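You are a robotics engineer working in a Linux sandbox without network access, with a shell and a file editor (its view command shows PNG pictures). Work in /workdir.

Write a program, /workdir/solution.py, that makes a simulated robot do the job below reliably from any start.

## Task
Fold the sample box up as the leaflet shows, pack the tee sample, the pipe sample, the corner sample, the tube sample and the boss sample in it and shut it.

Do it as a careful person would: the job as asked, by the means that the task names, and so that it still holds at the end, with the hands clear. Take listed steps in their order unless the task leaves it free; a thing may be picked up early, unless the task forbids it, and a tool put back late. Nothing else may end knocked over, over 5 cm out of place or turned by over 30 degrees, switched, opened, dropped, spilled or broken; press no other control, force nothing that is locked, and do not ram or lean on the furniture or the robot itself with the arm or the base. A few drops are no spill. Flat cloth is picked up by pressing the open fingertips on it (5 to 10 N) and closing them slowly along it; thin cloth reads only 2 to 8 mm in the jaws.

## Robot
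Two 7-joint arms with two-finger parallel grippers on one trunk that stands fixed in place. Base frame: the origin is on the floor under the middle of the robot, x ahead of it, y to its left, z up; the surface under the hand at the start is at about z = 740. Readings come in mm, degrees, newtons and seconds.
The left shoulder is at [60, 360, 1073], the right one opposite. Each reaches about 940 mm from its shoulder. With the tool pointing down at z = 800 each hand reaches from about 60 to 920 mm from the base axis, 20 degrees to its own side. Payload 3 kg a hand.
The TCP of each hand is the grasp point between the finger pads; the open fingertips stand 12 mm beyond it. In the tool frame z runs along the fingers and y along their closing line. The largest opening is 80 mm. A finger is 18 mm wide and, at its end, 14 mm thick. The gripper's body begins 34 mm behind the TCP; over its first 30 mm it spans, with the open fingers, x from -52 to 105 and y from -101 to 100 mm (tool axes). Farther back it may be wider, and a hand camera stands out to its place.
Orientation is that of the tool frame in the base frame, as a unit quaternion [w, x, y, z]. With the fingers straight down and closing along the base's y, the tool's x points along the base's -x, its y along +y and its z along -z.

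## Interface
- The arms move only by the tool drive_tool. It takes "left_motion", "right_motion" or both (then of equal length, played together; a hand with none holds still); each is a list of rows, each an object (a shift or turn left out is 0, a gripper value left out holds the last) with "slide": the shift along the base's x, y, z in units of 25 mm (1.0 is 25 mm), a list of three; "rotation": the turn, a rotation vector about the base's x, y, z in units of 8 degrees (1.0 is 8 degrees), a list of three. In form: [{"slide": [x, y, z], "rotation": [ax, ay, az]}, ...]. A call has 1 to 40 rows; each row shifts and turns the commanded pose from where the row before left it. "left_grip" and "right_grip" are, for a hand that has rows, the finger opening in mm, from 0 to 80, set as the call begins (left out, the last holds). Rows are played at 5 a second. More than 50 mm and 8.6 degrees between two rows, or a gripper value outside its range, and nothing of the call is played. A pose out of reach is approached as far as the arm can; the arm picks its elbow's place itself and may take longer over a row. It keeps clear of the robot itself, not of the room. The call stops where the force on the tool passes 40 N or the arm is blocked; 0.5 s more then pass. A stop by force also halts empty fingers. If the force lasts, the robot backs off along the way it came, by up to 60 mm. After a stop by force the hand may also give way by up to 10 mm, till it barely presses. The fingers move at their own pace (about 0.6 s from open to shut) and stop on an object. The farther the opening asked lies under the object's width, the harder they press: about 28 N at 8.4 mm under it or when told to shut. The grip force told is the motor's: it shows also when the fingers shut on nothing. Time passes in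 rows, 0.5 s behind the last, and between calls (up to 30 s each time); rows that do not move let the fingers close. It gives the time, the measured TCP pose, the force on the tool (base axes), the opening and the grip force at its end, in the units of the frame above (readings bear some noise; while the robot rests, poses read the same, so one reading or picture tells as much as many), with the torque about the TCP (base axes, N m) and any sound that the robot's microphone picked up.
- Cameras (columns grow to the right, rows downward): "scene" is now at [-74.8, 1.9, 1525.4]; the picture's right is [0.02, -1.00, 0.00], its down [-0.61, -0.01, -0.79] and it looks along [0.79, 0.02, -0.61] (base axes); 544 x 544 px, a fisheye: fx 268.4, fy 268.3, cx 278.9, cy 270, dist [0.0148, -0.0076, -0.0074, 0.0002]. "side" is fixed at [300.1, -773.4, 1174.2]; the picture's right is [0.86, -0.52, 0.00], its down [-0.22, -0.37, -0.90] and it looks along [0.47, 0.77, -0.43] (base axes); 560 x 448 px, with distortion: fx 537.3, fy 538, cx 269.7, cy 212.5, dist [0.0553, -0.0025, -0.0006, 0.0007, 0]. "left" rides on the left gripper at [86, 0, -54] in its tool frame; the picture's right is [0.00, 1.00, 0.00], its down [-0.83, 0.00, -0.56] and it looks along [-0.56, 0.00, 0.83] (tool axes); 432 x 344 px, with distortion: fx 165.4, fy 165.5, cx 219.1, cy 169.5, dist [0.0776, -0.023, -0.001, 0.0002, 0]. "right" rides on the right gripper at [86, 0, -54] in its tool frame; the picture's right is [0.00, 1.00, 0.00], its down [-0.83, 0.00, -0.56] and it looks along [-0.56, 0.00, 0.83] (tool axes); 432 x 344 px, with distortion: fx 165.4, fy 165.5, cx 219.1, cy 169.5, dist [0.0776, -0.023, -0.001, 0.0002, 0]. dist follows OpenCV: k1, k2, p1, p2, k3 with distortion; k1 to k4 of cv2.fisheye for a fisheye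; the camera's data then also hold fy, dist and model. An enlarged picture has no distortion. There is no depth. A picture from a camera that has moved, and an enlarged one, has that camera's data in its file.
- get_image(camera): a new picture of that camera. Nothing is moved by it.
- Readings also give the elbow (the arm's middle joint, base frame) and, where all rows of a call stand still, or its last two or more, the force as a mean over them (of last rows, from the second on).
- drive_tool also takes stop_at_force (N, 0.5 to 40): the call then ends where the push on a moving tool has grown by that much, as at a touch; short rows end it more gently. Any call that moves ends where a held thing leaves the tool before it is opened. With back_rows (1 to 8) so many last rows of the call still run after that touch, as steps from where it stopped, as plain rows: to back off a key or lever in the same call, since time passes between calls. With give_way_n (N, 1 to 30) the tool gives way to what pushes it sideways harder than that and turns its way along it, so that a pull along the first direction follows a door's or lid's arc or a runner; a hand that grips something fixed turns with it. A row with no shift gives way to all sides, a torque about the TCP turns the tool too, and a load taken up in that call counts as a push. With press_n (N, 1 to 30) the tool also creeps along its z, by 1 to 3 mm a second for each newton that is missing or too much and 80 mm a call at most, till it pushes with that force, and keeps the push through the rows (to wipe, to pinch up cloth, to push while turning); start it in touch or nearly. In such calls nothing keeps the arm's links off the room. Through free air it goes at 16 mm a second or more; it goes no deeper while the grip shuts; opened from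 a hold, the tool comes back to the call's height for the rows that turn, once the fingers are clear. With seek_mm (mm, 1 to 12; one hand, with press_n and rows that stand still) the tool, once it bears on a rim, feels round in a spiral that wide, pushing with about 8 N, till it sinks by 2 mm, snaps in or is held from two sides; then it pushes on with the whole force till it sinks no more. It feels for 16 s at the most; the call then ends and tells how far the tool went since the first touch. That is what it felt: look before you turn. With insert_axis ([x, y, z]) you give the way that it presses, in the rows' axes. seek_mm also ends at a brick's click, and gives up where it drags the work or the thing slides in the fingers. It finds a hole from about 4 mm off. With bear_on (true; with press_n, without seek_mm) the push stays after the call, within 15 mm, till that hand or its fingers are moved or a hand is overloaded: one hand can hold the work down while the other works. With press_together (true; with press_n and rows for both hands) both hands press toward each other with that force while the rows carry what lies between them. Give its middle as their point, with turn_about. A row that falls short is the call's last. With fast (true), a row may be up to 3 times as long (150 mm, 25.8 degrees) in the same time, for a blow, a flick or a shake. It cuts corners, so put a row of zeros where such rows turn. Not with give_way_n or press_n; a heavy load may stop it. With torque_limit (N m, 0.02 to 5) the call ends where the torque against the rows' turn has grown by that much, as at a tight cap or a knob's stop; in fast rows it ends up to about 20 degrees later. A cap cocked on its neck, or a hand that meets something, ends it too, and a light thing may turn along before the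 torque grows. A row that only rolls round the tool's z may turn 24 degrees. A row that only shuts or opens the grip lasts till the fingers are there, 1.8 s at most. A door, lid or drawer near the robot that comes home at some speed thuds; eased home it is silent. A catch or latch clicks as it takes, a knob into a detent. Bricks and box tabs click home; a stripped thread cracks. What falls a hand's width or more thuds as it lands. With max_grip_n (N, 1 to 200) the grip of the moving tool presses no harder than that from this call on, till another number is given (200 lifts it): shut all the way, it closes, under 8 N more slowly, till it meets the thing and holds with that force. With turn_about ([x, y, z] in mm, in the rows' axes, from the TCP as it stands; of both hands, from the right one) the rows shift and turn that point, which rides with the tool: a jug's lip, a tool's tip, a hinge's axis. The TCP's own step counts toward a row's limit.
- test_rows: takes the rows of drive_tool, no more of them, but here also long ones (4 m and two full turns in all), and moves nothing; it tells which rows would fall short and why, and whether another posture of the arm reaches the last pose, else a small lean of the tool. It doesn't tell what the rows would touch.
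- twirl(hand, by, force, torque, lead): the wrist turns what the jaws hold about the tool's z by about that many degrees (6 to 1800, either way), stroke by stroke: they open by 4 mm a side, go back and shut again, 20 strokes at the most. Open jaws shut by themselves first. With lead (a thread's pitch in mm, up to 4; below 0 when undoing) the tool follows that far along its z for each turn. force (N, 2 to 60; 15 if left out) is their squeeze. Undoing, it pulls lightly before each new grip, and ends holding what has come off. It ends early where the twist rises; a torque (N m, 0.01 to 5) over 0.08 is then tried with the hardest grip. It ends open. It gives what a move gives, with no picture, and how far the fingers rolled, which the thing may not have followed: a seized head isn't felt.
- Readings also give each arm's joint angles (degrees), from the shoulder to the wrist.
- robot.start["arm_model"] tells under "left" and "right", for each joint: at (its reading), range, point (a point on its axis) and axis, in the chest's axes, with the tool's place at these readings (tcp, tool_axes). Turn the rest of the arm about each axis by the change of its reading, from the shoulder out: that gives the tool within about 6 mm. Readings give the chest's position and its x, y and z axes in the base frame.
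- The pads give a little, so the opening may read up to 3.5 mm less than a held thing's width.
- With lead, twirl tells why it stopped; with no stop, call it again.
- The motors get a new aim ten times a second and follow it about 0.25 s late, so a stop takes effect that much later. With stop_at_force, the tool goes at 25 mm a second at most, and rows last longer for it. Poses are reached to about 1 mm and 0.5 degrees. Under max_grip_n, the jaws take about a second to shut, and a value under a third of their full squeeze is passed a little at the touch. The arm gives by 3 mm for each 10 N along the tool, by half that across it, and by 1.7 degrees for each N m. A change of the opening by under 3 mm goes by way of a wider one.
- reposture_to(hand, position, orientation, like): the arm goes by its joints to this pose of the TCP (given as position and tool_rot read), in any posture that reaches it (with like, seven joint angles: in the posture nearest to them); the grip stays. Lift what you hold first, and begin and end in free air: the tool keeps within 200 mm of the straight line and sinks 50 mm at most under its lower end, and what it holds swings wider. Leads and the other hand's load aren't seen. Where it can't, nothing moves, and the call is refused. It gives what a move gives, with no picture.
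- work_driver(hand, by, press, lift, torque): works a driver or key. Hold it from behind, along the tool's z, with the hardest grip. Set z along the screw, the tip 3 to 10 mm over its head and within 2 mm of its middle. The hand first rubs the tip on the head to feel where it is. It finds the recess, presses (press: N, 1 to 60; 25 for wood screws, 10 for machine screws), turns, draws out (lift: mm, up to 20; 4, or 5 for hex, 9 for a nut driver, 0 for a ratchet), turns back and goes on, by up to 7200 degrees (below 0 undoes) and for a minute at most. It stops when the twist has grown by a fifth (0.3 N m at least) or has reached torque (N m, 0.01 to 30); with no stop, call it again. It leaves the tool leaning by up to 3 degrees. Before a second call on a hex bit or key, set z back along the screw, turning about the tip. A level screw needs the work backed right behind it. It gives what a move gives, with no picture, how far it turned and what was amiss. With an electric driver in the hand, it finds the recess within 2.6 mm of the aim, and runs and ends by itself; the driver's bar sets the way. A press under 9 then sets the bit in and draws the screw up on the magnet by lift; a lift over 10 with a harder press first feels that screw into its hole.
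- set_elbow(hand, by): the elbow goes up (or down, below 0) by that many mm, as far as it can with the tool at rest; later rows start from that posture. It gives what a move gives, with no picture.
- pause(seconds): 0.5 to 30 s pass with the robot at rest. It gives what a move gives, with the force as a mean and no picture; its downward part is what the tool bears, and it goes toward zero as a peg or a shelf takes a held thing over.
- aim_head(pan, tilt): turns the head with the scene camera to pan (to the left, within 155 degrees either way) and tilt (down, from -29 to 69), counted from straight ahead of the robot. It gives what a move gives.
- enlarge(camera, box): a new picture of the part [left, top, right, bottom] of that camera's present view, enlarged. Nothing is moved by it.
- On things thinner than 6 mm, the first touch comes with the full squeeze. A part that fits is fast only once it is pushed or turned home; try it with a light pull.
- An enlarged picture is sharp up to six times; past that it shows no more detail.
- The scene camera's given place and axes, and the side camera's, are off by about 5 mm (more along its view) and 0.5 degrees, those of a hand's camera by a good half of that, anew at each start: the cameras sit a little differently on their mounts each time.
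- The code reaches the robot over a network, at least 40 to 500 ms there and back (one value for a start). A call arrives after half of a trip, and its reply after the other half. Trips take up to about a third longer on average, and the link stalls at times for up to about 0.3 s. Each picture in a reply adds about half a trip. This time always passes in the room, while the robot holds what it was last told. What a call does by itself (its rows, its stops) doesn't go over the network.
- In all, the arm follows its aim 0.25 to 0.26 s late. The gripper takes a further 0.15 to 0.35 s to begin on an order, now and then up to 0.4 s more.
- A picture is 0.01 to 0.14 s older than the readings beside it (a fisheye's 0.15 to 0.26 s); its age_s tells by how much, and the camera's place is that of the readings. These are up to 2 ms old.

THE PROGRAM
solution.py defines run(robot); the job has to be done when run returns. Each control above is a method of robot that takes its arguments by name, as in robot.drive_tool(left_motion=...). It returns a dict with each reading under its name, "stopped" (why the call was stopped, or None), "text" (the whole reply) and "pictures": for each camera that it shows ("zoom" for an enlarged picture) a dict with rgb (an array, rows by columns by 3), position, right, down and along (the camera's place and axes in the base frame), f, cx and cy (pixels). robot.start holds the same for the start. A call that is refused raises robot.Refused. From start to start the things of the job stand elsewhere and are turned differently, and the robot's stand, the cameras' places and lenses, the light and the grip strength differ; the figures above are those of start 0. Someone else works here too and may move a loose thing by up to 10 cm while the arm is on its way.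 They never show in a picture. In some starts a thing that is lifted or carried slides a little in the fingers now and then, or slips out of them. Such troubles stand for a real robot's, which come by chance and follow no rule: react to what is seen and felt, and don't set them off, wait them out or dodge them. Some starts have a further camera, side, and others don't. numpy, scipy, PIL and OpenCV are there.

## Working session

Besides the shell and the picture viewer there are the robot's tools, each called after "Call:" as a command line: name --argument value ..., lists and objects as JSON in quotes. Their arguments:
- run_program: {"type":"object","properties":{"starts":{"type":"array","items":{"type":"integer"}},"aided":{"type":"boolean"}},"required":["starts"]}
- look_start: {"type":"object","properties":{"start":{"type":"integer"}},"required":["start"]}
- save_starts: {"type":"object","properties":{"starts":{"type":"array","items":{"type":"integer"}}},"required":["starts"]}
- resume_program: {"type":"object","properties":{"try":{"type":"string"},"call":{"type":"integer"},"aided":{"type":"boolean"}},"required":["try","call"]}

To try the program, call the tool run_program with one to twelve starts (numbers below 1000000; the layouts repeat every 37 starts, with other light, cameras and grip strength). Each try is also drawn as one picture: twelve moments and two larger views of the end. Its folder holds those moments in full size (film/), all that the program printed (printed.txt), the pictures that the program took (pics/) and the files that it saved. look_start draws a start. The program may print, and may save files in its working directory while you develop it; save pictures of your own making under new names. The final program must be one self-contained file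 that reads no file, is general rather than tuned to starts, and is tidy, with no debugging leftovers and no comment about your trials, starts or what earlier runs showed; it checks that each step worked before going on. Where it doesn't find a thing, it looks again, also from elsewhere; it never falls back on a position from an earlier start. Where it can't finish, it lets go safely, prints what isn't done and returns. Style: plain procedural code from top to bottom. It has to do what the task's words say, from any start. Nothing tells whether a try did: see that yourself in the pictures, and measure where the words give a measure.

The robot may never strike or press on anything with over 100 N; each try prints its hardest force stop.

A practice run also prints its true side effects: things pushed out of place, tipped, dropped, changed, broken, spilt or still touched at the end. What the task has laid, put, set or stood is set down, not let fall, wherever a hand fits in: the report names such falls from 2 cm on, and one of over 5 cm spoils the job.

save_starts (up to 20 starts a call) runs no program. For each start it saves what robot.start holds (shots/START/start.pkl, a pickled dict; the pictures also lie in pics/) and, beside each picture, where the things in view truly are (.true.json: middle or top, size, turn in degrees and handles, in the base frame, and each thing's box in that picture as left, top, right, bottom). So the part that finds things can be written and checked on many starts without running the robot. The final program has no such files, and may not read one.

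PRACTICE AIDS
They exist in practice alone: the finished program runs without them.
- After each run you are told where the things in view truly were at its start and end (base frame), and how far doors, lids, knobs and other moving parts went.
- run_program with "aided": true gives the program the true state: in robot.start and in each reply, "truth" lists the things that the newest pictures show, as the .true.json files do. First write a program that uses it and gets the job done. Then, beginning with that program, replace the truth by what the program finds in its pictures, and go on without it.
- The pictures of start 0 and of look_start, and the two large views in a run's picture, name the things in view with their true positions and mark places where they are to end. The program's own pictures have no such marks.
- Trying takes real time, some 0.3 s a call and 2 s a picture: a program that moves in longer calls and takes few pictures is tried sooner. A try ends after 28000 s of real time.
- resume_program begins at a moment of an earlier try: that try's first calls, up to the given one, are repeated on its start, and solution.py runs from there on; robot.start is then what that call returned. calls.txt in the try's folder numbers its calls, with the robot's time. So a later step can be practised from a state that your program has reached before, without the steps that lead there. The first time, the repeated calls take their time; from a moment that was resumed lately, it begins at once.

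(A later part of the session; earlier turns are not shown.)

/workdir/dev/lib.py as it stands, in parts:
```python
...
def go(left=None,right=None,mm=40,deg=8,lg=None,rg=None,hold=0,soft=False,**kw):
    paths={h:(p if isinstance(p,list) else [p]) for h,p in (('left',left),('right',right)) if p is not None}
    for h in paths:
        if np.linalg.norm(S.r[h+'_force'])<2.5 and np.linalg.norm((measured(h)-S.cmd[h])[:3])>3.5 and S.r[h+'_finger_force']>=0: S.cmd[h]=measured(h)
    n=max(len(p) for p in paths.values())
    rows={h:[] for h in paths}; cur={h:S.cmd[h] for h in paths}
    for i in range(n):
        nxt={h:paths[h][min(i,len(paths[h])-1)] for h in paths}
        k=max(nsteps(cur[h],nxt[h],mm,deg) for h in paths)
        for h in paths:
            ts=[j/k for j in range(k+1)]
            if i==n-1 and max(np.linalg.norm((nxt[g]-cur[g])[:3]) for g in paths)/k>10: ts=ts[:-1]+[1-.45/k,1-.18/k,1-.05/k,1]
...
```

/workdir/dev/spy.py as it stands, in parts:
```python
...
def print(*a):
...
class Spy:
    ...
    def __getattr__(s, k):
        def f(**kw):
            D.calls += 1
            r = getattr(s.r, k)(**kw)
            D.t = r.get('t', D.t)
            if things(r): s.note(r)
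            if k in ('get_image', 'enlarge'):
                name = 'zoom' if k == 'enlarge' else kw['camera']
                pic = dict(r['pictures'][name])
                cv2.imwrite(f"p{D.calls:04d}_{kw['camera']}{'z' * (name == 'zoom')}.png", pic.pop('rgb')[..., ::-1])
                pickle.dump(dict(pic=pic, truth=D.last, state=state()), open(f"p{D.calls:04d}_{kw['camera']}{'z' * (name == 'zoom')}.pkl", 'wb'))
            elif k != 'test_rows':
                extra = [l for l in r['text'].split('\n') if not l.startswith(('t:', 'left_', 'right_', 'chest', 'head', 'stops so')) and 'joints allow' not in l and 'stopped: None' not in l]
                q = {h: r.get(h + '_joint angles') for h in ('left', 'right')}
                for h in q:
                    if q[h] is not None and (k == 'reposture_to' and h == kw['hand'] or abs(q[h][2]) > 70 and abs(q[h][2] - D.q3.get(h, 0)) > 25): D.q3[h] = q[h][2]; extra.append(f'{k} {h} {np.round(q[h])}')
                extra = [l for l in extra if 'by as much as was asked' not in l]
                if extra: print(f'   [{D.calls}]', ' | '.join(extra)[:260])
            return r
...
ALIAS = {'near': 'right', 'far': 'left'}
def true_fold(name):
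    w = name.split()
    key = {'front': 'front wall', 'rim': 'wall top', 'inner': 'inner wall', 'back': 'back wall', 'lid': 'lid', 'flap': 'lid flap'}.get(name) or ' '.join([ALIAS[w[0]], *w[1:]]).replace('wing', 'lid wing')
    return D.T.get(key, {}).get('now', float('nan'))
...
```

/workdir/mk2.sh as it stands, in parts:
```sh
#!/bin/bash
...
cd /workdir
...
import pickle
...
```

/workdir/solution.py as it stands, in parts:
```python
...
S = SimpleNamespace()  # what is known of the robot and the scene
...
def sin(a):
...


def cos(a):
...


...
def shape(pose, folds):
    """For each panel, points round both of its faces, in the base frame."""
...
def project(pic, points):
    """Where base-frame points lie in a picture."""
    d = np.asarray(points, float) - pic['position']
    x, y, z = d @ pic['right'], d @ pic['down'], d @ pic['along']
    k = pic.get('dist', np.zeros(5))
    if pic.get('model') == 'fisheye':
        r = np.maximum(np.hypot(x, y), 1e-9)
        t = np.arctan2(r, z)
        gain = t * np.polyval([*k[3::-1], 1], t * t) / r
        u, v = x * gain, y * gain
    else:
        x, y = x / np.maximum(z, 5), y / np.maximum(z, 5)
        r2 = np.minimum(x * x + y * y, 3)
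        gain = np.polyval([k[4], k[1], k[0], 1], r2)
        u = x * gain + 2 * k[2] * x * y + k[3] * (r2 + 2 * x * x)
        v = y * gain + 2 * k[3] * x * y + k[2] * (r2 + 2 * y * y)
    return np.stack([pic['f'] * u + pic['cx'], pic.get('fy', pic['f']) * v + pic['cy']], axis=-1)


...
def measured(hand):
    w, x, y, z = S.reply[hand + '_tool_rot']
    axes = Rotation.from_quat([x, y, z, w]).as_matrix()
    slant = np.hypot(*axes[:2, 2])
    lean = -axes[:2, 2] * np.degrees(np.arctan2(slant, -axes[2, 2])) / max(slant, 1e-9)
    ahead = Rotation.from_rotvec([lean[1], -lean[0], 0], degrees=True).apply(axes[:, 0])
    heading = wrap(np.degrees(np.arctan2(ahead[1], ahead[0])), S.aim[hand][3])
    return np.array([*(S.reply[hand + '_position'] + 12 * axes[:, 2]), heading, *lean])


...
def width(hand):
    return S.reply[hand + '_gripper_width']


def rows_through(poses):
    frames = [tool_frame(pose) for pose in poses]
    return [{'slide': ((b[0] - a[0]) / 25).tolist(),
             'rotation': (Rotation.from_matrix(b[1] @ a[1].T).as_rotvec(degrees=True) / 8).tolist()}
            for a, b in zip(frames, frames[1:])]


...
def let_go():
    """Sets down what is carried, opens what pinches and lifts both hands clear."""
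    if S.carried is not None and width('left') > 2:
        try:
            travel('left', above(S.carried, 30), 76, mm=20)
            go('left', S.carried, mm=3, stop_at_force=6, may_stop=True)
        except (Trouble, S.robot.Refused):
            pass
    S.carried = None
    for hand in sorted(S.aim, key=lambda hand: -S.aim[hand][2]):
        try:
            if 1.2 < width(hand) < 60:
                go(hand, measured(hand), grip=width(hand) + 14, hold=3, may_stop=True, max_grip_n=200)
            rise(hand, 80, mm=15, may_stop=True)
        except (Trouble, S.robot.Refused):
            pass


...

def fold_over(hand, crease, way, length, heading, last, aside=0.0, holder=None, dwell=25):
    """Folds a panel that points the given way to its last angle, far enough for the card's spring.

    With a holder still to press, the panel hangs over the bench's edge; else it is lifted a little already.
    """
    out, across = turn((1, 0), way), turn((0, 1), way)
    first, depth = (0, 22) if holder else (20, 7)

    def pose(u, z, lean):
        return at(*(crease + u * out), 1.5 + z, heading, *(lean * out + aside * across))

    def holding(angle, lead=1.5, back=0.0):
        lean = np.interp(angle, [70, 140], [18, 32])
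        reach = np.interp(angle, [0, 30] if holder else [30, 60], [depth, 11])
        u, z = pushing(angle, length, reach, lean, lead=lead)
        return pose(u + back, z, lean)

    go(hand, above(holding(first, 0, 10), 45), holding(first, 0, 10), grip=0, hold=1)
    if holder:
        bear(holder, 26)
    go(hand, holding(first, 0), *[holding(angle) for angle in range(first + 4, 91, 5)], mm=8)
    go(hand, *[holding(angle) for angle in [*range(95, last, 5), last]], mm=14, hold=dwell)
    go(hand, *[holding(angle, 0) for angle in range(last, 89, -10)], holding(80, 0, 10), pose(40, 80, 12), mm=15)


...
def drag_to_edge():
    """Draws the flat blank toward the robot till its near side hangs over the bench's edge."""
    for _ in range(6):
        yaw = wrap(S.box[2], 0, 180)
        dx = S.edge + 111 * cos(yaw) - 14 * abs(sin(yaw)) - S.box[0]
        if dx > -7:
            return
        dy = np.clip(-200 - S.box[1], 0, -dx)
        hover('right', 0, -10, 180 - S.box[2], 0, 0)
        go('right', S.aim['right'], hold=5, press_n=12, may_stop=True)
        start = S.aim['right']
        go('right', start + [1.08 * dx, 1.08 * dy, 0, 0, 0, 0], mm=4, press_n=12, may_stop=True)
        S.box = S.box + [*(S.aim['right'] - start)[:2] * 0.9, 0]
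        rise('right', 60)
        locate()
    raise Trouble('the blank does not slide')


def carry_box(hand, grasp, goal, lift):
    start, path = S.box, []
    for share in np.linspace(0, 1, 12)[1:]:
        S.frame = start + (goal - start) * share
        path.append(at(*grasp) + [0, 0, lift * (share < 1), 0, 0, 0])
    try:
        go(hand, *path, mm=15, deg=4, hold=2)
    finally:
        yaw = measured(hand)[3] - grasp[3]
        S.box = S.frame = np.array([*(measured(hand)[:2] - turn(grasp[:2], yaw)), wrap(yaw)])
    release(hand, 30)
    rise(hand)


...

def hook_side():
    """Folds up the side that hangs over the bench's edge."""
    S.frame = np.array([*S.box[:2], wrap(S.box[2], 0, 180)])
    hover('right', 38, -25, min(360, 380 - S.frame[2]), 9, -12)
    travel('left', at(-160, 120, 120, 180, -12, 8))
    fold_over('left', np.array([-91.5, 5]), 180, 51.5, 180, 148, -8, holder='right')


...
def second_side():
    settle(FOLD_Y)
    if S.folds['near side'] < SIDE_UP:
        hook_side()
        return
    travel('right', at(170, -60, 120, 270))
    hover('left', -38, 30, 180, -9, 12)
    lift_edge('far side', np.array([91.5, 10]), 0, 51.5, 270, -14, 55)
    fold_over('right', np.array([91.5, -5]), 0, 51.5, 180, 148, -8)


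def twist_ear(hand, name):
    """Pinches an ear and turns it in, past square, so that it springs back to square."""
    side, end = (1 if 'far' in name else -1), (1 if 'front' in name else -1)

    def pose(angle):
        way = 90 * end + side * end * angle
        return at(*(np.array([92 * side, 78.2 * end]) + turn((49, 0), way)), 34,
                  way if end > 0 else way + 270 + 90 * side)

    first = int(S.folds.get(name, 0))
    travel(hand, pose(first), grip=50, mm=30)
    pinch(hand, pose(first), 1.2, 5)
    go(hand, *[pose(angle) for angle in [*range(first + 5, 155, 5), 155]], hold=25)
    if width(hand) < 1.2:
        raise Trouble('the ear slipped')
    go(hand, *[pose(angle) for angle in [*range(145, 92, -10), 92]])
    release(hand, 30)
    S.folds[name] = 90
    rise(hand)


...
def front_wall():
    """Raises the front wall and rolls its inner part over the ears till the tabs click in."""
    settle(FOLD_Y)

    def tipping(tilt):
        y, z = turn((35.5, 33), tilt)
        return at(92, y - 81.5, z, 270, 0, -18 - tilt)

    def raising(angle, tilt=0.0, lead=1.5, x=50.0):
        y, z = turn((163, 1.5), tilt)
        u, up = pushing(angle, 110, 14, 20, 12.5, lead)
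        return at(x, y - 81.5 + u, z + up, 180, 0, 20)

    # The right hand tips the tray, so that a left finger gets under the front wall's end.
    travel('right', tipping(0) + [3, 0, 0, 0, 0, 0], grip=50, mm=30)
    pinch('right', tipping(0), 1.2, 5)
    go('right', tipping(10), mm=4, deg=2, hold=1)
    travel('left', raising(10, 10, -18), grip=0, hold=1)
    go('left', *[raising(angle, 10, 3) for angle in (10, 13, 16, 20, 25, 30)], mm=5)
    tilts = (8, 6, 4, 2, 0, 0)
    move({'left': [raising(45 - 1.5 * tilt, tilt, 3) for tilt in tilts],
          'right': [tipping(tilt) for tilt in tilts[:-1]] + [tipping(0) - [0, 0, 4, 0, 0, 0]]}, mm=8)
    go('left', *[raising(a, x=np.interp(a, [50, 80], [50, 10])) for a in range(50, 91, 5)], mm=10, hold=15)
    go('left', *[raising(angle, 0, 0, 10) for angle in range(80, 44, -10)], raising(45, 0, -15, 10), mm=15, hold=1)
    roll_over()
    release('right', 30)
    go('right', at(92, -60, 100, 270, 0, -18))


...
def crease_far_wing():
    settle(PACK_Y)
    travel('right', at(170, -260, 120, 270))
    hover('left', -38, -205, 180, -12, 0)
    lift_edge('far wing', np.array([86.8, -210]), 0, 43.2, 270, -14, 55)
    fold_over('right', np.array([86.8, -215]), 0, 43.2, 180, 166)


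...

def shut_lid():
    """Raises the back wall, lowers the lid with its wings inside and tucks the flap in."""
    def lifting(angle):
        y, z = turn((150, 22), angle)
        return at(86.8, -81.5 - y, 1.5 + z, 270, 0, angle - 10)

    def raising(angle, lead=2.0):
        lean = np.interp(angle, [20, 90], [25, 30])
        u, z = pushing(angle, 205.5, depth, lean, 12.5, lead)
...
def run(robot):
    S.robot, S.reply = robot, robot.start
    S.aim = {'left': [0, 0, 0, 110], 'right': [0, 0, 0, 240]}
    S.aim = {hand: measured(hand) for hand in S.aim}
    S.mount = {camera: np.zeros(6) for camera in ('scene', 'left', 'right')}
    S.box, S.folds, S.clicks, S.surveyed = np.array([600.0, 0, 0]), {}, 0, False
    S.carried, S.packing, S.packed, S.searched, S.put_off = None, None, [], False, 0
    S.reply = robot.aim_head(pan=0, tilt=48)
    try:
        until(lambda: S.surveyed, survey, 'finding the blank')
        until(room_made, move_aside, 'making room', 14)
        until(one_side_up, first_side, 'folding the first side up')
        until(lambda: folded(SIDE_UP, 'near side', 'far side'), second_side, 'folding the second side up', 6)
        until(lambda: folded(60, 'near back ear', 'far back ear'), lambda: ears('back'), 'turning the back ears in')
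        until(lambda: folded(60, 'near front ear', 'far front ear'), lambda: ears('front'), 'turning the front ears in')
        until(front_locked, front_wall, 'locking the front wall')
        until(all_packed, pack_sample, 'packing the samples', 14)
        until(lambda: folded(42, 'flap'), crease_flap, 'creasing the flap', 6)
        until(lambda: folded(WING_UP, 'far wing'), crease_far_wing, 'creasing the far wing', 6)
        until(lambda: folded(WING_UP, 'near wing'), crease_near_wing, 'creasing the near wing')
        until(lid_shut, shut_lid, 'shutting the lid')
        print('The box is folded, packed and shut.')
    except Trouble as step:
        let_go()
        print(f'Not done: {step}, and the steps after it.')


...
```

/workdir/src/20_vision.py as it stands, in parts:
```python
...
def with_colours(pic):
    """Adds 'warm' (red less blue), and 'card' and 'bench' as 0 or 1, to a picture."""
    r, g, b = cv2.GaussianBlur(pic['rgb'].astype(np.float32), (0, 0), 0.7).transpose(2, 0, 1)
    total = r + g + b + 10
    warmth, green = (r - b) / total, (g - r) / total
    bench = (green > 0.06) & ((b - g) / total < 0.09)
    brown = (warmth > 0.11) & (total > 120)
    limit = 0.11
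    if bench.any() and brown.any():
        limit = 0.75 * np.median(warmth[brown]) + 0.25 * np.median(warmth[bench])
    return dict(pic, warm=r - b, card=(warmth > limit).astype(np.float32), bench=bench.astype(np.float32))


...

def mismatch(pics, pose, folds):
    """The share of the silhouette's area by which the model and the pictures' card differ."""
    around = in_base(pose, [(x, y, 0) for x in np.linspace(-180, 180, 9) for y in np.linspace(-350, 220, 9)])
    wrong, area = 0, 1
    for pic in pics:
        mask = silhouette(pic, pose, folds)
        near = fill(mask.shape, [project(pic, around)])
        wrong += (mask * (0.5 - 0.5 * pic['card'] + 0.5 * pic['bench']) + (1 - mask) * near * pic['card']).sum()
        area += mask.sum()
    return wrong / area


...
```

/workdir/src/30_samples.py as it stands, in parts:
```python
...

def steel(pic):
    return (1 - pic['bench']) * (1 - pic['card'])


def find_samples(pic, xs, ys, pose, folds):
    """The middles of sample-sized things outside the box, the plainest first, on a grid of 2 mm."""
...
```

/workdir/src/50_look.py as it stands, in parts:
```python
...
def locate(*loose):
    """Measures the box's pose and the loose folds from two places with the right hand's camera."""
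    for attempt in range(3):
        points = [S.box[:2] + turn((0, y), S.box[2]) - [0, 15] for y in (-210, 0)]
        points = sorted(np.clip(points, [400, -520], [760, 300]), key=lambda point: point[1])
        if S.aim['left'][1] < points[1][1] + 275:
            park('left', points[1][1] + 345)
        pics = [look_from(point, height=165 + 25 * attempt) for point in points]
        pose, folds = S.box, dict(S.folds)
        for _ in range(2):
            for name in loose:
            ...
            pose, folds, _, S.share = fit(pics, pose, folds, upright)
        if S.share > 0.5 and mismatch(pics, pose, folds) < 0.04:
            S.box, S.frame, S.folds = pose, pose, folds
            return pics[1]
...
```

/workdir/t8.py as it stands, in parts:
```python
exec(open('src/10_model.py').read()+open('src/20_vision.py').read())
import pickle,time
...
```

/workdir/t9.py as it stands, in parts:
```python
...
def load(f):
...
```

Call:
run_program --starts '[17,3,27,26]' --aided true

```text
start 17: the program ran to its end; ended at 30 s after 14 calls; force stops 0; side effects: none; picture: runs/046_start17/film.png
truly, at the start (base frame, mm): sample box middle [707.0, -117.0, 741.0], turned 172.0 degrees; tee sample middle [773.0, 227.0, 755.0], turned 0.0 degrees; sample box inside top [707.0, -118.0, 743.0], turned 172.0 degrees; pipe sample middle [550.0, 197.0, 755.0], turned 164.0 degrees; corner sample middle [566.0, 82.0, 755.0], turned 87.0 degrees; tube sample middle [635.0, 238.0, 755.0], turned 126.0 degrees; boss sample middle [895.0, 109.0, 754.0], turned -42.0 degrees; sample box lid middle [677.0, -324.0, 741.0], turned to 0.0 degrees (shut 90.0, open 0.0); sample box right lid wing middle [571.0, -312.0, 741.0], turned to 0.0 degrees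 (shut 90.0, open 0.0); sample box back wall middle [692.0, -223.0, 741.0], turned to -0.0 degrees (shut 90.0, open 0.0); sample box right back ear middle [576.0, -206.0, 741.0], turned to 0.0 degrees (shut 90.0, open 0.0); sample box lid flap middle [663.0, -420.0, 741.0], turned to 0.0 degrees (shut 90.0, open 0.0); sample box left lid wing middle [782.0, -342.0, 741.0], turned to 0.0 degrees (shut 90.0, open 0.0); sample box right side middle [591.0, -100.0, 741.0], turned to 0.0 degrees (shut 90.0, open 0.0); sample box left back ear middle [808.0, -239.0, 741.0], turned to 0.0 degrees (shut 90.0, open 0.0); sample box left side middle [823.0, -133.0, 741.0], turned to 0.0 degrees (shut 90.0, open 0.0)
truly, at the end (base frame, mm): sample box middle [707.0, -117.0, 741.0], turned 172.0 degrees; tee sample middle [773.0, 227.0, 755.0], turned 0.0 degrees; sample box inside top [707.0, -118.0, 743.0], turned 172.0 degrees; pipe sample middle [550.0, 197.0, 755.0], turned 164.0 degrees; corner sample middle [566.0, 82.0, 755.0], turned 87.0 degrees; tube sample middle [635.0, 238.0, 755.0], turned 126.0 degrees; boss sample middle [895.0, 109.0, 754.0], turned -42.0 degrees; sample box right side middle [591.0, -100.0, 741.0], turned to 0.0 degrees (shut 90.0, open 0.0); sample box right back ear middle [576.0, -206.0, 741.0], turned to 0.0 degrees (shut 90.0, open 0.0); sample box back wall middle [692.0, -223.0, 741.0], turned to -0.0 degrees (shut 90.0, open 0.0); sample box right front ear middle [607.0, 7.0, 741.0], turned to -0.0 degrees (shut 90.0, open 0.0); sample box right lid wing middle [571.0, -312.0, 741.0], turned to 0.0 degrees (shut 90.0, open 0.0); sample box lid middle [677.0, -324.0, 741.0], turned to 0.0 degrees (shut 90.0, open 0.0); sample box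 front wall middle [722.0, -10.0, 741.0], turned to -0.0 degrees (shut 90.0, open 0.0); sample box wall top middle [726.0, 18.0, 741.0], turned to -0.0 degrees (shut 90.0, open 0.0); sample box inner wall middle [731.0, 46.0, 741.0], turned to -0.0 degrees (shut 90.0, open 0.0)
truly, parts that move: sample box lid turns from 90 (shut) to 0 (open) degrees: 0 at the start, 0 to 0 on the way, 0 at the end; sample box right lid wing turns from 90 (shut) to 0 (open) degrees: 0 at the start, 0 to 0 on the way, 0 at the end; sample box back wall turns from 90 (shut) to 0 (open) degrees: -0 at the start, -0 to -0 on the way, -0 at the end; sample box right back ear turns from 90 (shut) to 0 (open) degrees: 0 at the start, 0 to 0 on the way, 0 at the end; sample box lid flap turns from 90 (shut) to 0 (open) degrees: 0 at the start, 0 to 0 on the way, 0 at the end; sample box left lid wing turns from 90 (shut) to 0 (open) degrees: 0 at the start, 0 to 0 on the way, 0 at the end; sample box right side turns from 90 (shut) to 0 (open) degrees: 0 at the start, 0 to 0 on the way, 0 at the end; sample box left back ear turns from 90 (shut) to 0 (open) degrees: 0 at the start, 0 to 0 on the way, 0 at the end

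start 3: the program ran to its end; ended at 36 s after 15 calls; force stops 0; side effects: none; picture: runs/046_start3/film.png
truly, at the start (base frame, mm): sample box middle [625.0, -304.0, 741.0], turned -179.0 degrees; tee sample middle [511.0, 68.0, 755.0], turned -11.0 degrees; sample box inside top [625.0, -306.0, 743.0], turned -179.0 degrees; pipe sample middle [721.0, 168.0, 755.0], turned -43.0 degrees; corner sample middle [592.0, 18.0, 755.0], turned -5.0 degrees; tube sample middle [435.0, 1.0, 755.0], turned -98.0 degrees; boss sample middle [642.0, 137.0, 754.0], turned -4.0 degrees; sample box right side middle [508.0, -306.0, 741.0], turned to 0.0 degrees (shut 90.0, open 0.0); sample box right front ear middle [507.0, -199.0, 741.0], turned to -0.0 degrees (shut 90.0, open 0.0); sample box front wall middle [624.0, -197.0, 741.0], turned to -0.0 degrees (shut 90.0, open 0.0); sample box wall top middle [623.0, -168.0, 741.0], turned to -0.0 degrees (shut 90.0, open 0.0); sample box inner wall middle [623.0, -140.0, 741.0], turned to -0.0 degrees (shut 90.0, open 0.0); sample box right back ear middle [510.0, -413.0, 741.0], turned to 0.0 degrees (shut 90.0, open 0.0); sample box back wall middle [627.0, -412.0, 741.0], turned to -0.0 degrees (shut 90.0, open 0.0); sample box left side middle [743.0, -302.0, 741.0], turned to 0.0 degrees (shut 90.0, open 0.0); sample box left front ear middle [741.0, -195.0, 741.0], turned to -0.0 degrees (shut 90.0, open 0.0)
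truly, at the end (base frame, mm): sample box middle [625.0, -304.0, 741.0], turned -179.0 degrees; tee sample middle [511.0, 68.0, 755.0], turned -11.0 degrees; sample box inside top [625.0, -306.0, 743.0], turned -179.0 degrees; pipe sample middle [721.0, 168.0, 755.0], turned -43.0 degrees; corner sample middle [592.0, 18.0, 755.0], turned -5.0 degrees; tube sample middle [435.0, 1.0, 755.0], turned -98.0 degrees; boss sample middle [642.0, 137.0, 754.0], turned -4.0 degrees; sample box right side middle [508.0, -306.0, 741.0], turned to 0.0 degrees (shut 90.0, open 0.0); sample box right back ear middle [510.0, -413.0, 741.0], turned to 0.0 degrees (shut 90.0, open 0.0); sample box right front ear middle [507.0, -199.0, 741.0], turned to -0.0 degrees (shut 90.0, open 0.0); sample box back wall middle [627.0, -412.0, 741.0], turned to -0.0 degrees (shut 90.0, open 0.0); sample box right lid wing middle [522.0, -519.0, 741.0], turned to 0.0 degrees (shut 90.0, open 0.0); sample box front wall middle [624.0, -197.0, 741.0], turned to -0.0 degrees (shut 90.0, open 0.0); sample box wall top middle [623.0, -168.0, 741.0], turned to -0.0 degrees (shut 90.0, open 0.0); sample box lid middle [629.0, -514.0, 741.0], turned to 0.0 degrees (shut 90.0, open 0.0); sample box inner wall middle [623.0, -140.0, 741.0], turned to -0.0 degrees (shut 90.0, open 0.0)
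truly, parts that move: sample box right side turns from 90 (shut) to 0 (open) degrees: 0 at the start, 0 to 0 on the way, 0 at the end; sample box right front ear turns from 90 (shut) to 0 (open) degrees: -0 at the start, -0 to -0 on the way, -0 at the end; sample box front wall turns from 90 (shut) to 0 (open) degrees: -0 at the start, -0 to -0 on the way, -0 at the end; sample box wall top turns from 90 (shut) to 0 (open) degrees: -0 at the start, -0 to -0 on the way, -0 at the end; sample box inner wall turns from 90 (shut) to 0 (open) degrees: -0 at the start, -0 to -0 on the way, -0 at the end; sample box right back ear turns from 90 (shut) to 0 (open) degrees: 0 at the start, 0 to 0 on the way, 0 at the end; sample box back wall turns from 90 (shut) to 0 (open) degrees: -0 at the start, -0 to -0 on the way, -0 at the end; sample box left side turns from 90 (shut) to 0 (open) degrees: 0 at the start, 0 to 0 on the way, 0 at the end

start 27: the program ran to its end; ended at 31 s after 15 calls; force stops 0; side effects: none; picture: runs/046_start27/film.png
truly, at the start (base frame, mm): sample box middle [655.0, -172.0, 741.0], turned -2.0 degrees; tee sample middle [825.0, 211.0, 755.0], turned -133.0 degrees; sample box inside top [655.0, -170.0, 743.0], turned -2.0 degrees; pipe sample middle [540.0, 134.0, 755.0], turned 10.0 degrees; corner sample middle [893.0, 155.0, 755.0], turned -179.0 degrees; tube sample middle [566.0, 206.0, 755.0], turned -105.0 degrees; boss sample middle [671.0, 202.0, 754.0], turned 173.0 degrees; sample box left side middle [538.0, -167.0, 741.0], turned to 0.0 degrees (shut 90.0, open 0.0); sample box left back ear middle [542.0, -61.0, 741.0], turned to 0.0 degrees (shut 90.0, open 0.0); sample box back wall middle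 [659.0, -64.0, 741.0], turned to -0.0 degrees (shut 90.0, open 0.0); sample box left front ear middle [534.0, -275.0, 741.0], turned to -0.0 degrees (shut 90.0, open 0.0); sample box front wall middle [651.0, -279.0, 741.0], turned to -0.0 degrees (shut 90.0, open 0.0); sample box left lid wing middle [556.0, 45.0, 741.0], turned to 0.0 degrees (shut 90.0, open 0.0); sample box wall top middle [650.0, -308.0, 741.0], turned to -0.0 degrees (shut 90.0, open 0.0); sample box lid middle [662.0, 38.0, 741.0], turned to 0.0 degrees (shut 90.0, open 0.0); sample box inner wall middle [649.0, -336.0, 741.0], turned to -0.0 degrees (shut 90.0, open 0.0)
truly, at the end (base frame, mm): sample box middle [655.0, -172.0, 741.0], turned -2.0 degrees; tee sample middle [825.0, 211.0, 755.0], turned -133.0 degrees; sample box inside top [655.0, -170.0, 743.0], turned -2.0 degrees; pipe sample middle [540.0, 134.0, 755.0], turned 10.0 degrees; corner sample middle [893.0, 155.0, 755.0], turned -179.0 degrees; tube sample middle [566.0, 206.0, 755.0], turned -105.0 degrees; boss sample middle [671.0, 202.0, 754.0], turned 173.0 degrees; sample box left side middle [538.0, -167.0, 741.0], turned to 0.0 degrees (shut 90.0, open 0.0); sample box left front ear middle [534.0, -275.0, 741.0], turned to -0.0 degrees (shut 90.0, open 0.0); sample box front wall middle [651.0, -279.0, 741.0], turned to -0.0 degrees (shut 90.0, open 0.0); sample box left back ear middle [542.0, -61.0, 741.0], turned to 0.0 degrees (shut 90.0, open 0.0); sample box wall top middle [650.0, -308.0, 741.0], turned to -0.0 degrees (shut 90.0, open 0.0); sample box inner wall middle [649.0, -336.0, 741.0], turned to -0.0 degrees (shut 90.0, open 0.0); sample box back wall middle [659.0, -64.0, 741.0], turned to -0.0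 degrees (shut 90.0, open 0.0); sample box right side middle [772.0, -176.0, 741.0], turned to 0.0 degrees (shut 90.0, open 0.0); sample box right front ear middle [768.0, -283.0, 741.0], turned to -0.0 degrees (shut 90.0, open 0.0)
truly, parts that move: sample box left side turns from 90 (shut) to 0 (open) degrees: 0 at the start, 0 to 0 on the way, 0 at the end; sample box left back ear turns from 90 (shut) to 0 (open) degrees: 0 at the start, 0 to 0 on the way, 0 at the end; sample box back wall turns from 90 (shut) to 0 (open) degrees: -0 at the start, -0 to -0 on the way, -0 at the end; sample box left front ear turns from 90 (shut) to 0 (open) degrees: -0 at the start, -0 to -0 on the way, -0 at the end; sample box front wall turns from 90 (shut) to 0 (open) degrees: -0 at the start, -0 to -0 on the way, -0 at the end; sample box left lid wing turns from 90 (shut) to 0 (open) degrees: 0 at the start, 0 to 0 on the way, 0 at the end; sample box wall top turns from 90 (shut) to 0 (open) degrees: -0 at the start, -0 to -0 on the way, -0 at the end; sample box lid turns from 90 (shut) to 0 (open) degrees: 0 at the start, 0 to 0 on the way, 0 at the end

start 26: the program ran to its end; ended at 31 s after 14 calls; force stops 0; side effects: none; picture: runs/046_start26/film.png
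truly, at the start (base frame, mm): sample box middle [644.0, -242.0, 741.0], turned -159.0 degrees; tee sample middle [399.0, 79.0, 755.0], turned 74.0 degrees; sample box inside top [645.0, -244.0, 743.0], turned -159.0 degrees; pipe sample middle [522.0, 0.0, 755.0], turned 111.0 degrees; corner sample middle [558.0, 133.0, 755.0], turned -50.0 degrees; tube sample middle [406.0, -49.0, 755.0], turned -28.0 degrees; boss sample middle [653.0, -4.0, 754.0], turned 111.0 degrees; sample box right side middle [535.0, -284.0, 741.0], turned to 0.0 degrees (shut 90.0, open 0.0); sample box right back ear middle [573.0, -384.0, 741.0], turned to 0.0 degrees (shut 90.0, open 0.0); sample box back wall middle [682.0, -342.0, 741.0], turned to -0.0 degrees (shut 90.0, open 0.0); sample box right front ear middle [496.0, -184.0, 741.0], turned to -0.0 degrees (shut 90.0, open 0.0); sample box front wall middle [606.0, -142.0, 741.0], turned to -0.0 degrees (shut 90.0, open 0.0); sample box wall top middle [595.0, -115.0, 741.0], turned to -0.0 degrees (shut 90.0, open 0.0); sample box right lid wing middle [620.0, -479.0, 741.0], turned to 0.0 degrees (shut 90.0, open 0.0); sample box inner wall middle [585.0, -89.0, 741.0], turned to -0.0 degrees (shut 90.0, open 0.0); sample box left side middle [754.0, -200.0, 741.0], turned to 0.0 degrees (shut 90.0, open 0.0)
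truly, at the end (base frame, mm): sample box middle [644.0, -242.0, 741.0], turned -159.0 degrees; tee sample middle [399.0, 79.0, 755.0], turned 74.0 degrees; sample box inside top [645.0, -244.0, 743.0], turned -159.0 degrees; pipe sample middle [522.0, 0.0, 755.0], turned 111.0 degrees; corner sample middle [558.0, 133.0, 755.0], turned -50.0 degrees; tube sample middle [406.0, -49.0, 755.0], turned -28.0 degrees; boss sample middle [653.0, -4.0, 754.0], turned 111.0 degrees; sample box right front ear middle [496.0, -184.0, 741.0], turned to -0.0 degrees (shut 90.0, open 0.0); sample box right side middle [535.0, -284.0, 741.0], turned to 0.0 degrees (shut 90.0, open 0.0); sample box right back ear middle [573.0, -384.0, 741.0], turned to 0.0 degrees (shut 90.0, open 0.0); sample box front wall middle [606.0, -142.0, 741.0], turned to -0.0 degrees (shut 90.0, open 0.0); sample box wall top middle [595.0, -115.0, 741.0], turned to -0.0 degrees (shut 90.0, open 0.0); sample box inner wall middle [585.0, -89.0, 741.0], turned to -0.0 degrees (shut 90.0, open 0.0); sample box back wall middle [682.0, -342.0, 741.0], turned to -0.0 degrees (shut 90.0, open 0.0); sample box right lid wing middle [620.0, -479.0, 741.0], turned to 0.0 degrees (shut 90.0, open 0.0); sample box left front ear middle [715.0, -100.0, 741.0], turned to -0.0 degrees (shut 90.0, open 0.0)
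truly, parts that move: sample box right side turns from 90 (shut) to 0 (open) degrees: 0 at the start, 0 to 0 on the way, 0 at the end; sample box right back ear turns from 90 (shut) to 0 (open) degrees: 0 at the start, 0 to 0 on the way, 0 at the end; sample box back wall turns from 90 (shut) to 0 (open) degrees: -0 at the start, -0 to -0 on the way, -0 at the end; sample box right front ear turns from 90 (shut) to 0 (open) degrees: -0 at the start, -0 to -0 on the way, -0 at the end; sample box front wall turns from 90 (shut) to 0 (open) degrees: -0 at the start, -0 to -0 on the way, -0 at the end; sample box wall top turns from 90 (shut) to 0 (open) degrees: -0 at the start, -0 to -0 on the way, -0 at the end; sample box right lid wing turns from 90 (shut) to 0 (open) degrees: 0 at the start, 0 to 0 on the way, 0 at the end; sample box inner wall turns from 90 (shut) to 0 (open) degrees: -0 at the start, -0 to -0 on the way, -0 at the end
```

```bash
cd /workdir && tail -5 runs/046_start17/log.txt | cut -c1-200
sed -i "s/def true_fold(name):/def true_fold(name):\n    if name == 'base': return 0/" dev/spy.py
cat > mock.py <<'EOF'
"""Kinematic mock: runs solution.py offline, only to catch Python errors."""
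import sys,os,pickle,runpy,numpy as np,cv2,time
from scipy.spatial.transform import Rotation as R
os.makedirs('/tmp/mock',exist_ok=True); os.chdir('/tmp/mock')
G={}; exec(open('/workdir/solution.py').read(),G)
st=pickle.load(open('/workdir/shots/17/start.pkl','rb')); L=pickle.load(open('/workdir/layouts.pkl','rb'))[17]
W=dict(box=np.array([*L['box'],L['yaw']-180.]),folds={},held=None)
SAM={k:np.array([*p,20.]) for k,p in zip(('tee','pipe','corner','tube','boss'),L['samples'])}
SIZE=dict(tee=(25,19,(200,190,40)),pipe=(23,23,None),corner=(25,17,(60,90,220)),tube=(27,18,(40,170,60)),boss=(20,20,None))
WID=dict(tee=4.8,pipe=41,corner=4,tube=30,boss=17)
class Robot:
    class Refused(Exception): pass
    def __init__(s):
        s.start=st; s.t=0; s.p={h:np.array(st[h+'_position']) for h in('left','right')}; s.R={h:R.from_quat([0,1,0,0]) for h in s.p}; s.w={h:80. for h in s.p}
    def reply(s,text=''):
        r=dict(t=s.t,text=text,stopped=None)
        for h in s.p:
            x,y,z,w=s.R[h].as_quat()
            r.update({h+'_position':s.p[h].tolist(),h+'_tool_rot':[w,x,y,z],h+'_force':[0,0,30.*(s.p[h][2]<759.5)],h+'_gripper_width':s.w[h],h+'_joint angles':[0,0,40*(int(s.t)%7==0),90,0,50,0],h+'_finger_force':0,h+'_wrist_torque':[0,0,0]})
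        return r
    def aim_head(s,**k): return s.reply()
    def pause(s,**k): return s.reply()
    def reposture_to(s,**k): return s.reply()
    def drive_tool(s,**k):
        for h in s.p:
            if h+'_grip' in k:
                s.w[h]=k[h+'_grip']; assert 0<=s.w[h]<=80
                if h=='left' and s.w[h]>0: W['held']=None
                if s.w[h]==0 and s.p[h][2]<800:
                    near=[n for n in SAM if np.linalg.norm(SAM[n][:2]-s.p[h][:2])<22]
                    s.w[h]=WID[near[0]] if near and h=='left' else 9 if h=='left' and W['folds'].get('inner') else 2.5
                    if near and h=='left': W['held']=near[0]
            rows=k.get(h+'_motion',[]); assert len(rows)<=40
            for r in rows:
                assert np.linalg.norm(r['slide'])<=2 and np.linalg.norm(r['rotation'])<=8.6/8,r
                s.p[h]=s.p[h]+25*np.array(r['slide']); s.R[h]=R.from_rotvec(8*np.array(r['rotation']),degrees=True)*s.R[h]
        if W['held']: SAM[W['held']][:2]=s.p['left'][:2]
        s.t+=1
        return s.reply('heard: click, click' if k.get('max_grip_n') else '')
    def camera(s,c):
        pic={k:v for k,v in st['pictures'][c].items()}
        if c!='scene':
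            A=s.R[c].as_matrix(); pic.update(position=s.p[c]+A@[86,0,-54],right=A@[0,1,0],down=A@[-.829,0,-.559],along=A@[-.559,0,.829])
        return pic
    def draw(s,pic):
        im=np.zeros(pic['rgb'].shape,np.uint8)+100
        def poly(P,col):
            P=np.array(P,float); P=P[(P-pic['position'])@pic['along']>20]
            if len(P)>2: cv2.fillConvexPoly(im,cv2.convexHull((G['project'](pic,P)*8).astype(np.int32)),col,cv2.LINE_8,3)
        for x in np.arange(L['edge'],1200,50):
            for y in range(-800,550,50): poly([(x+a,y+b,740) for a in(0,50) for b in(0,50)],(70,120,125))
        for r in G['shape'](W['box'],W['folds']): poly(r.reshape(-1,3),(170,130,85))
        if not W['folds'].get('lid'):
          for n,p in SAM.items():
            a,b,col=SIZE[n]; f=lambda u,v:(*(p[:2]+G['turn']((u,v),p[2])),745)
            poly([f(a*np.cos(t),a*np.sin(t)) for t in np.arange(0,6.3,.3)] if n=='pipe' else [f(u,v) for u in(-a,a) for v in(-b,b)],(105,105,110))
            if col: poly([f(u,v) for u in(8,17) for v in(-13,-4)],col)
        return dict(pic,rgb=im)
    def get_image(s,camera): return dict(t=s.t,pictures={camera:s.draw(s.camera(camera))})
    def enlarge(s,camera,box):
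        pic=s.camera(camera); assert box[2]>box[0] and box[3]>box[1]
        k=pic['rgb'].shape[1]/max(box[2]-box[0],box[3]-box[1])/1.2
        z=dict(pic,f=pic['f']*k,fy=pic['fy']*k,cx=(pic['cx']-box[0])*k,cy=(pic['cy']-box[1])*k)
        return dict(t=s.t,pictures={'zoom':s.draw(z)})
def hook(name,before=None,after=None):
    f=G[name]
    def g(*a,**k):
        if before: before(*a)
        r=f(*a,**k)
        if after: after(*a)
        return r
    G[name]=g
F=W['folds']; S=G['S']
hook('hover',after=lambda h,x,y,*a:(x,y)==(0,-10) and W['box'].__setitem__(0,L['edge']+108))
hook('hook_side',after=lambda:F.update({'near side':82})); hook('carry_box',after=lambda *a:W.update(box=S.box.copy()))
hook('fold_over',after=lambda h,c,way,l,*a:F.update({{(0,51.5):'far side',(180,51.5):'near side',(270,42.9):'flap',(0,43.2):'far wing',(180,43.2):'near wing'}[way,l]:{51.5:82,42.9:59,43.2:94}[l]}))
hook('twist_ear',after=lambda h,n:F.update({n:90})); hook('roll_over',before=lambda:F.update(front=90,rim=79,inner=100))
hook('shut_lid',after=lambda:F.update(back=90,lid=90,flap=90))
t=time.time(); G['run'](Robot()); print('mock time',round(time.time()-t))
if '_log' in G: print(''.join(open('log.txt').readlines()[-int((sys.argv+[6])[1]):]))
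EOF
./mk2.sh dev/d1.py; timeout 500 python3 mock.py 12 | cut -c1-200
```

```text
    key = {'front': 'front wall', 'rim': 'wall top', 'inner': 'inner wall', 'back': 'back wall', 'lid': 'lid', 'flap': 'lid flap'}.get(name) or ' '.join([ALIAS[w[0]], *w[1:]]).replace('wing', 'lid win
                                                                                                                                                          ~~~~~^^^^^^
KeyError: 'base'

t=29
1227 solution.py
mock time 137
   [570] 
   [572] 
   [574] 
   !! locate [575]: Trouble the box does not look as it should
   !! all_packed [575]: Trouble the box does not look as it should
packing the samples: the box does not look as it should
   [576] 
   [577] 
   [578] 
   [579] 
Not done: packing the samples, and the steps after it.
t=381
```

```bash
cd /workdir && python3 - <<'EOF'
def sub(p,a,b,n=1):
    s=open(p).read(); assert a in s,(p,a); open(p,'w').write(s.replace(a,b))
sub('src/20_vision.py','''def mismatch(pics, pose, folds):
    """The share of the silhouette's area by which the model and the pictures' card differ."""''','''def mismatch(pics, pose, folds, doubt=0.5):
    """The share of the silhouette by which model and pictures differ; what may hide the card counts by doubt."""''')
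sub('src/20_vision.py',"(mask * (0.5 - 0.5 * pic['card'] + 0.5 * pic['bench']) + (1 - mask) * near * pic['card']).sum()","(mask * (pic['bench'] + doubt * pic['other']) + (1 - mask) * near * pic['card']).sum()")
sub('src/20_vision.py',"""    return dict(pic, warm=r - b, card=(warmth > limit).astype(np.float32), bench=bench.astype(np.float32))""","""    card, bench = (warmth > limit).astype(np.float32), bench.astype(np.float32)
    return dict(pic, warm=r - b, card=card, bench=bench, other=(1 - card) * (1 - bench))""")
sub('src/20_vision.py',"and 'card' and 'bench' as 0 or 1","and 'card', 'bench' and 'other' as 0 or 1")
sub('src/30_samples.py','''def steel(pic):
    return (1 - pic['bench']) * (1 - pic['card'])


''','')
sub('src/30_samples.py',"steel(pic)","pic['other']")
sub('src/50_look.py',"mismatch(pics, pose, folds) < 0.04","mismatch(pics, pose, folds, 0) < 0.04")
sub('dev/spy.py',"if 'by as much as was asked' not in l]","if l and 'by as much as was asked' not in l]")
EOF
./mk2.sh dev/d1.py; timeout 550 python3 mock.py 22 | cut -c1-200
```

```text
1224 solution.py
mock time 46
   [325] scan  2
   [331] inspect ('tube', array([723.5, 274. ]), 19.90374755859375, 36.889217376708984)
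   [346] box [601.  20.   0.] err  0.94 
   [346] packed ['pipe', 'tee', 'corner', 'tube'] area 6661
   [349] scan  1
   [352] inspect ('boss', array([791.9, 340.2]), 110.0952320098877, 40.6227912902832)
   [367] box [601.  20.   0.] err  0.96 
   [367] packed ['pipe', 'tee', 'corner', 'tube', 'boss'] area 8178
## creasing the flap call 367 t=270
   [371] box [601.  20.   0.] err  0.94 f=0/nan
   [389] box [601.  20.   0.] err  0.97 f=59/nan
## creasing the far wing call 389 t=288
   [393] box [601.  20.   0.] err  0.97 fw=0/nan
   [412] box [601.  20.   0.] err  0.96 fw=94/nan
## creasing the near wing call 412 t=307
   [416] box [601.  21.   0.] err  0.93 nw=0/nan
   [429] box [601.  20.   0.] err  0.91 nw=94/nan
## shutting the lid call 429 t=320
   [429] shut False ns=81 fs=81 nbe=90 fbe=90 nfe=90 ffe=90 f=90 r=79 i=100 f=59 fw=94 nw=94 || 
   [455] shut True ns=81 fs=81 nbe=90 fbe=90 nfe=90 ffe=90 f=90 r=79 i=100 f=59 fw=94 nw=94 b=88 l=90 || 
The box is folded, packed and shut.
t=344
```

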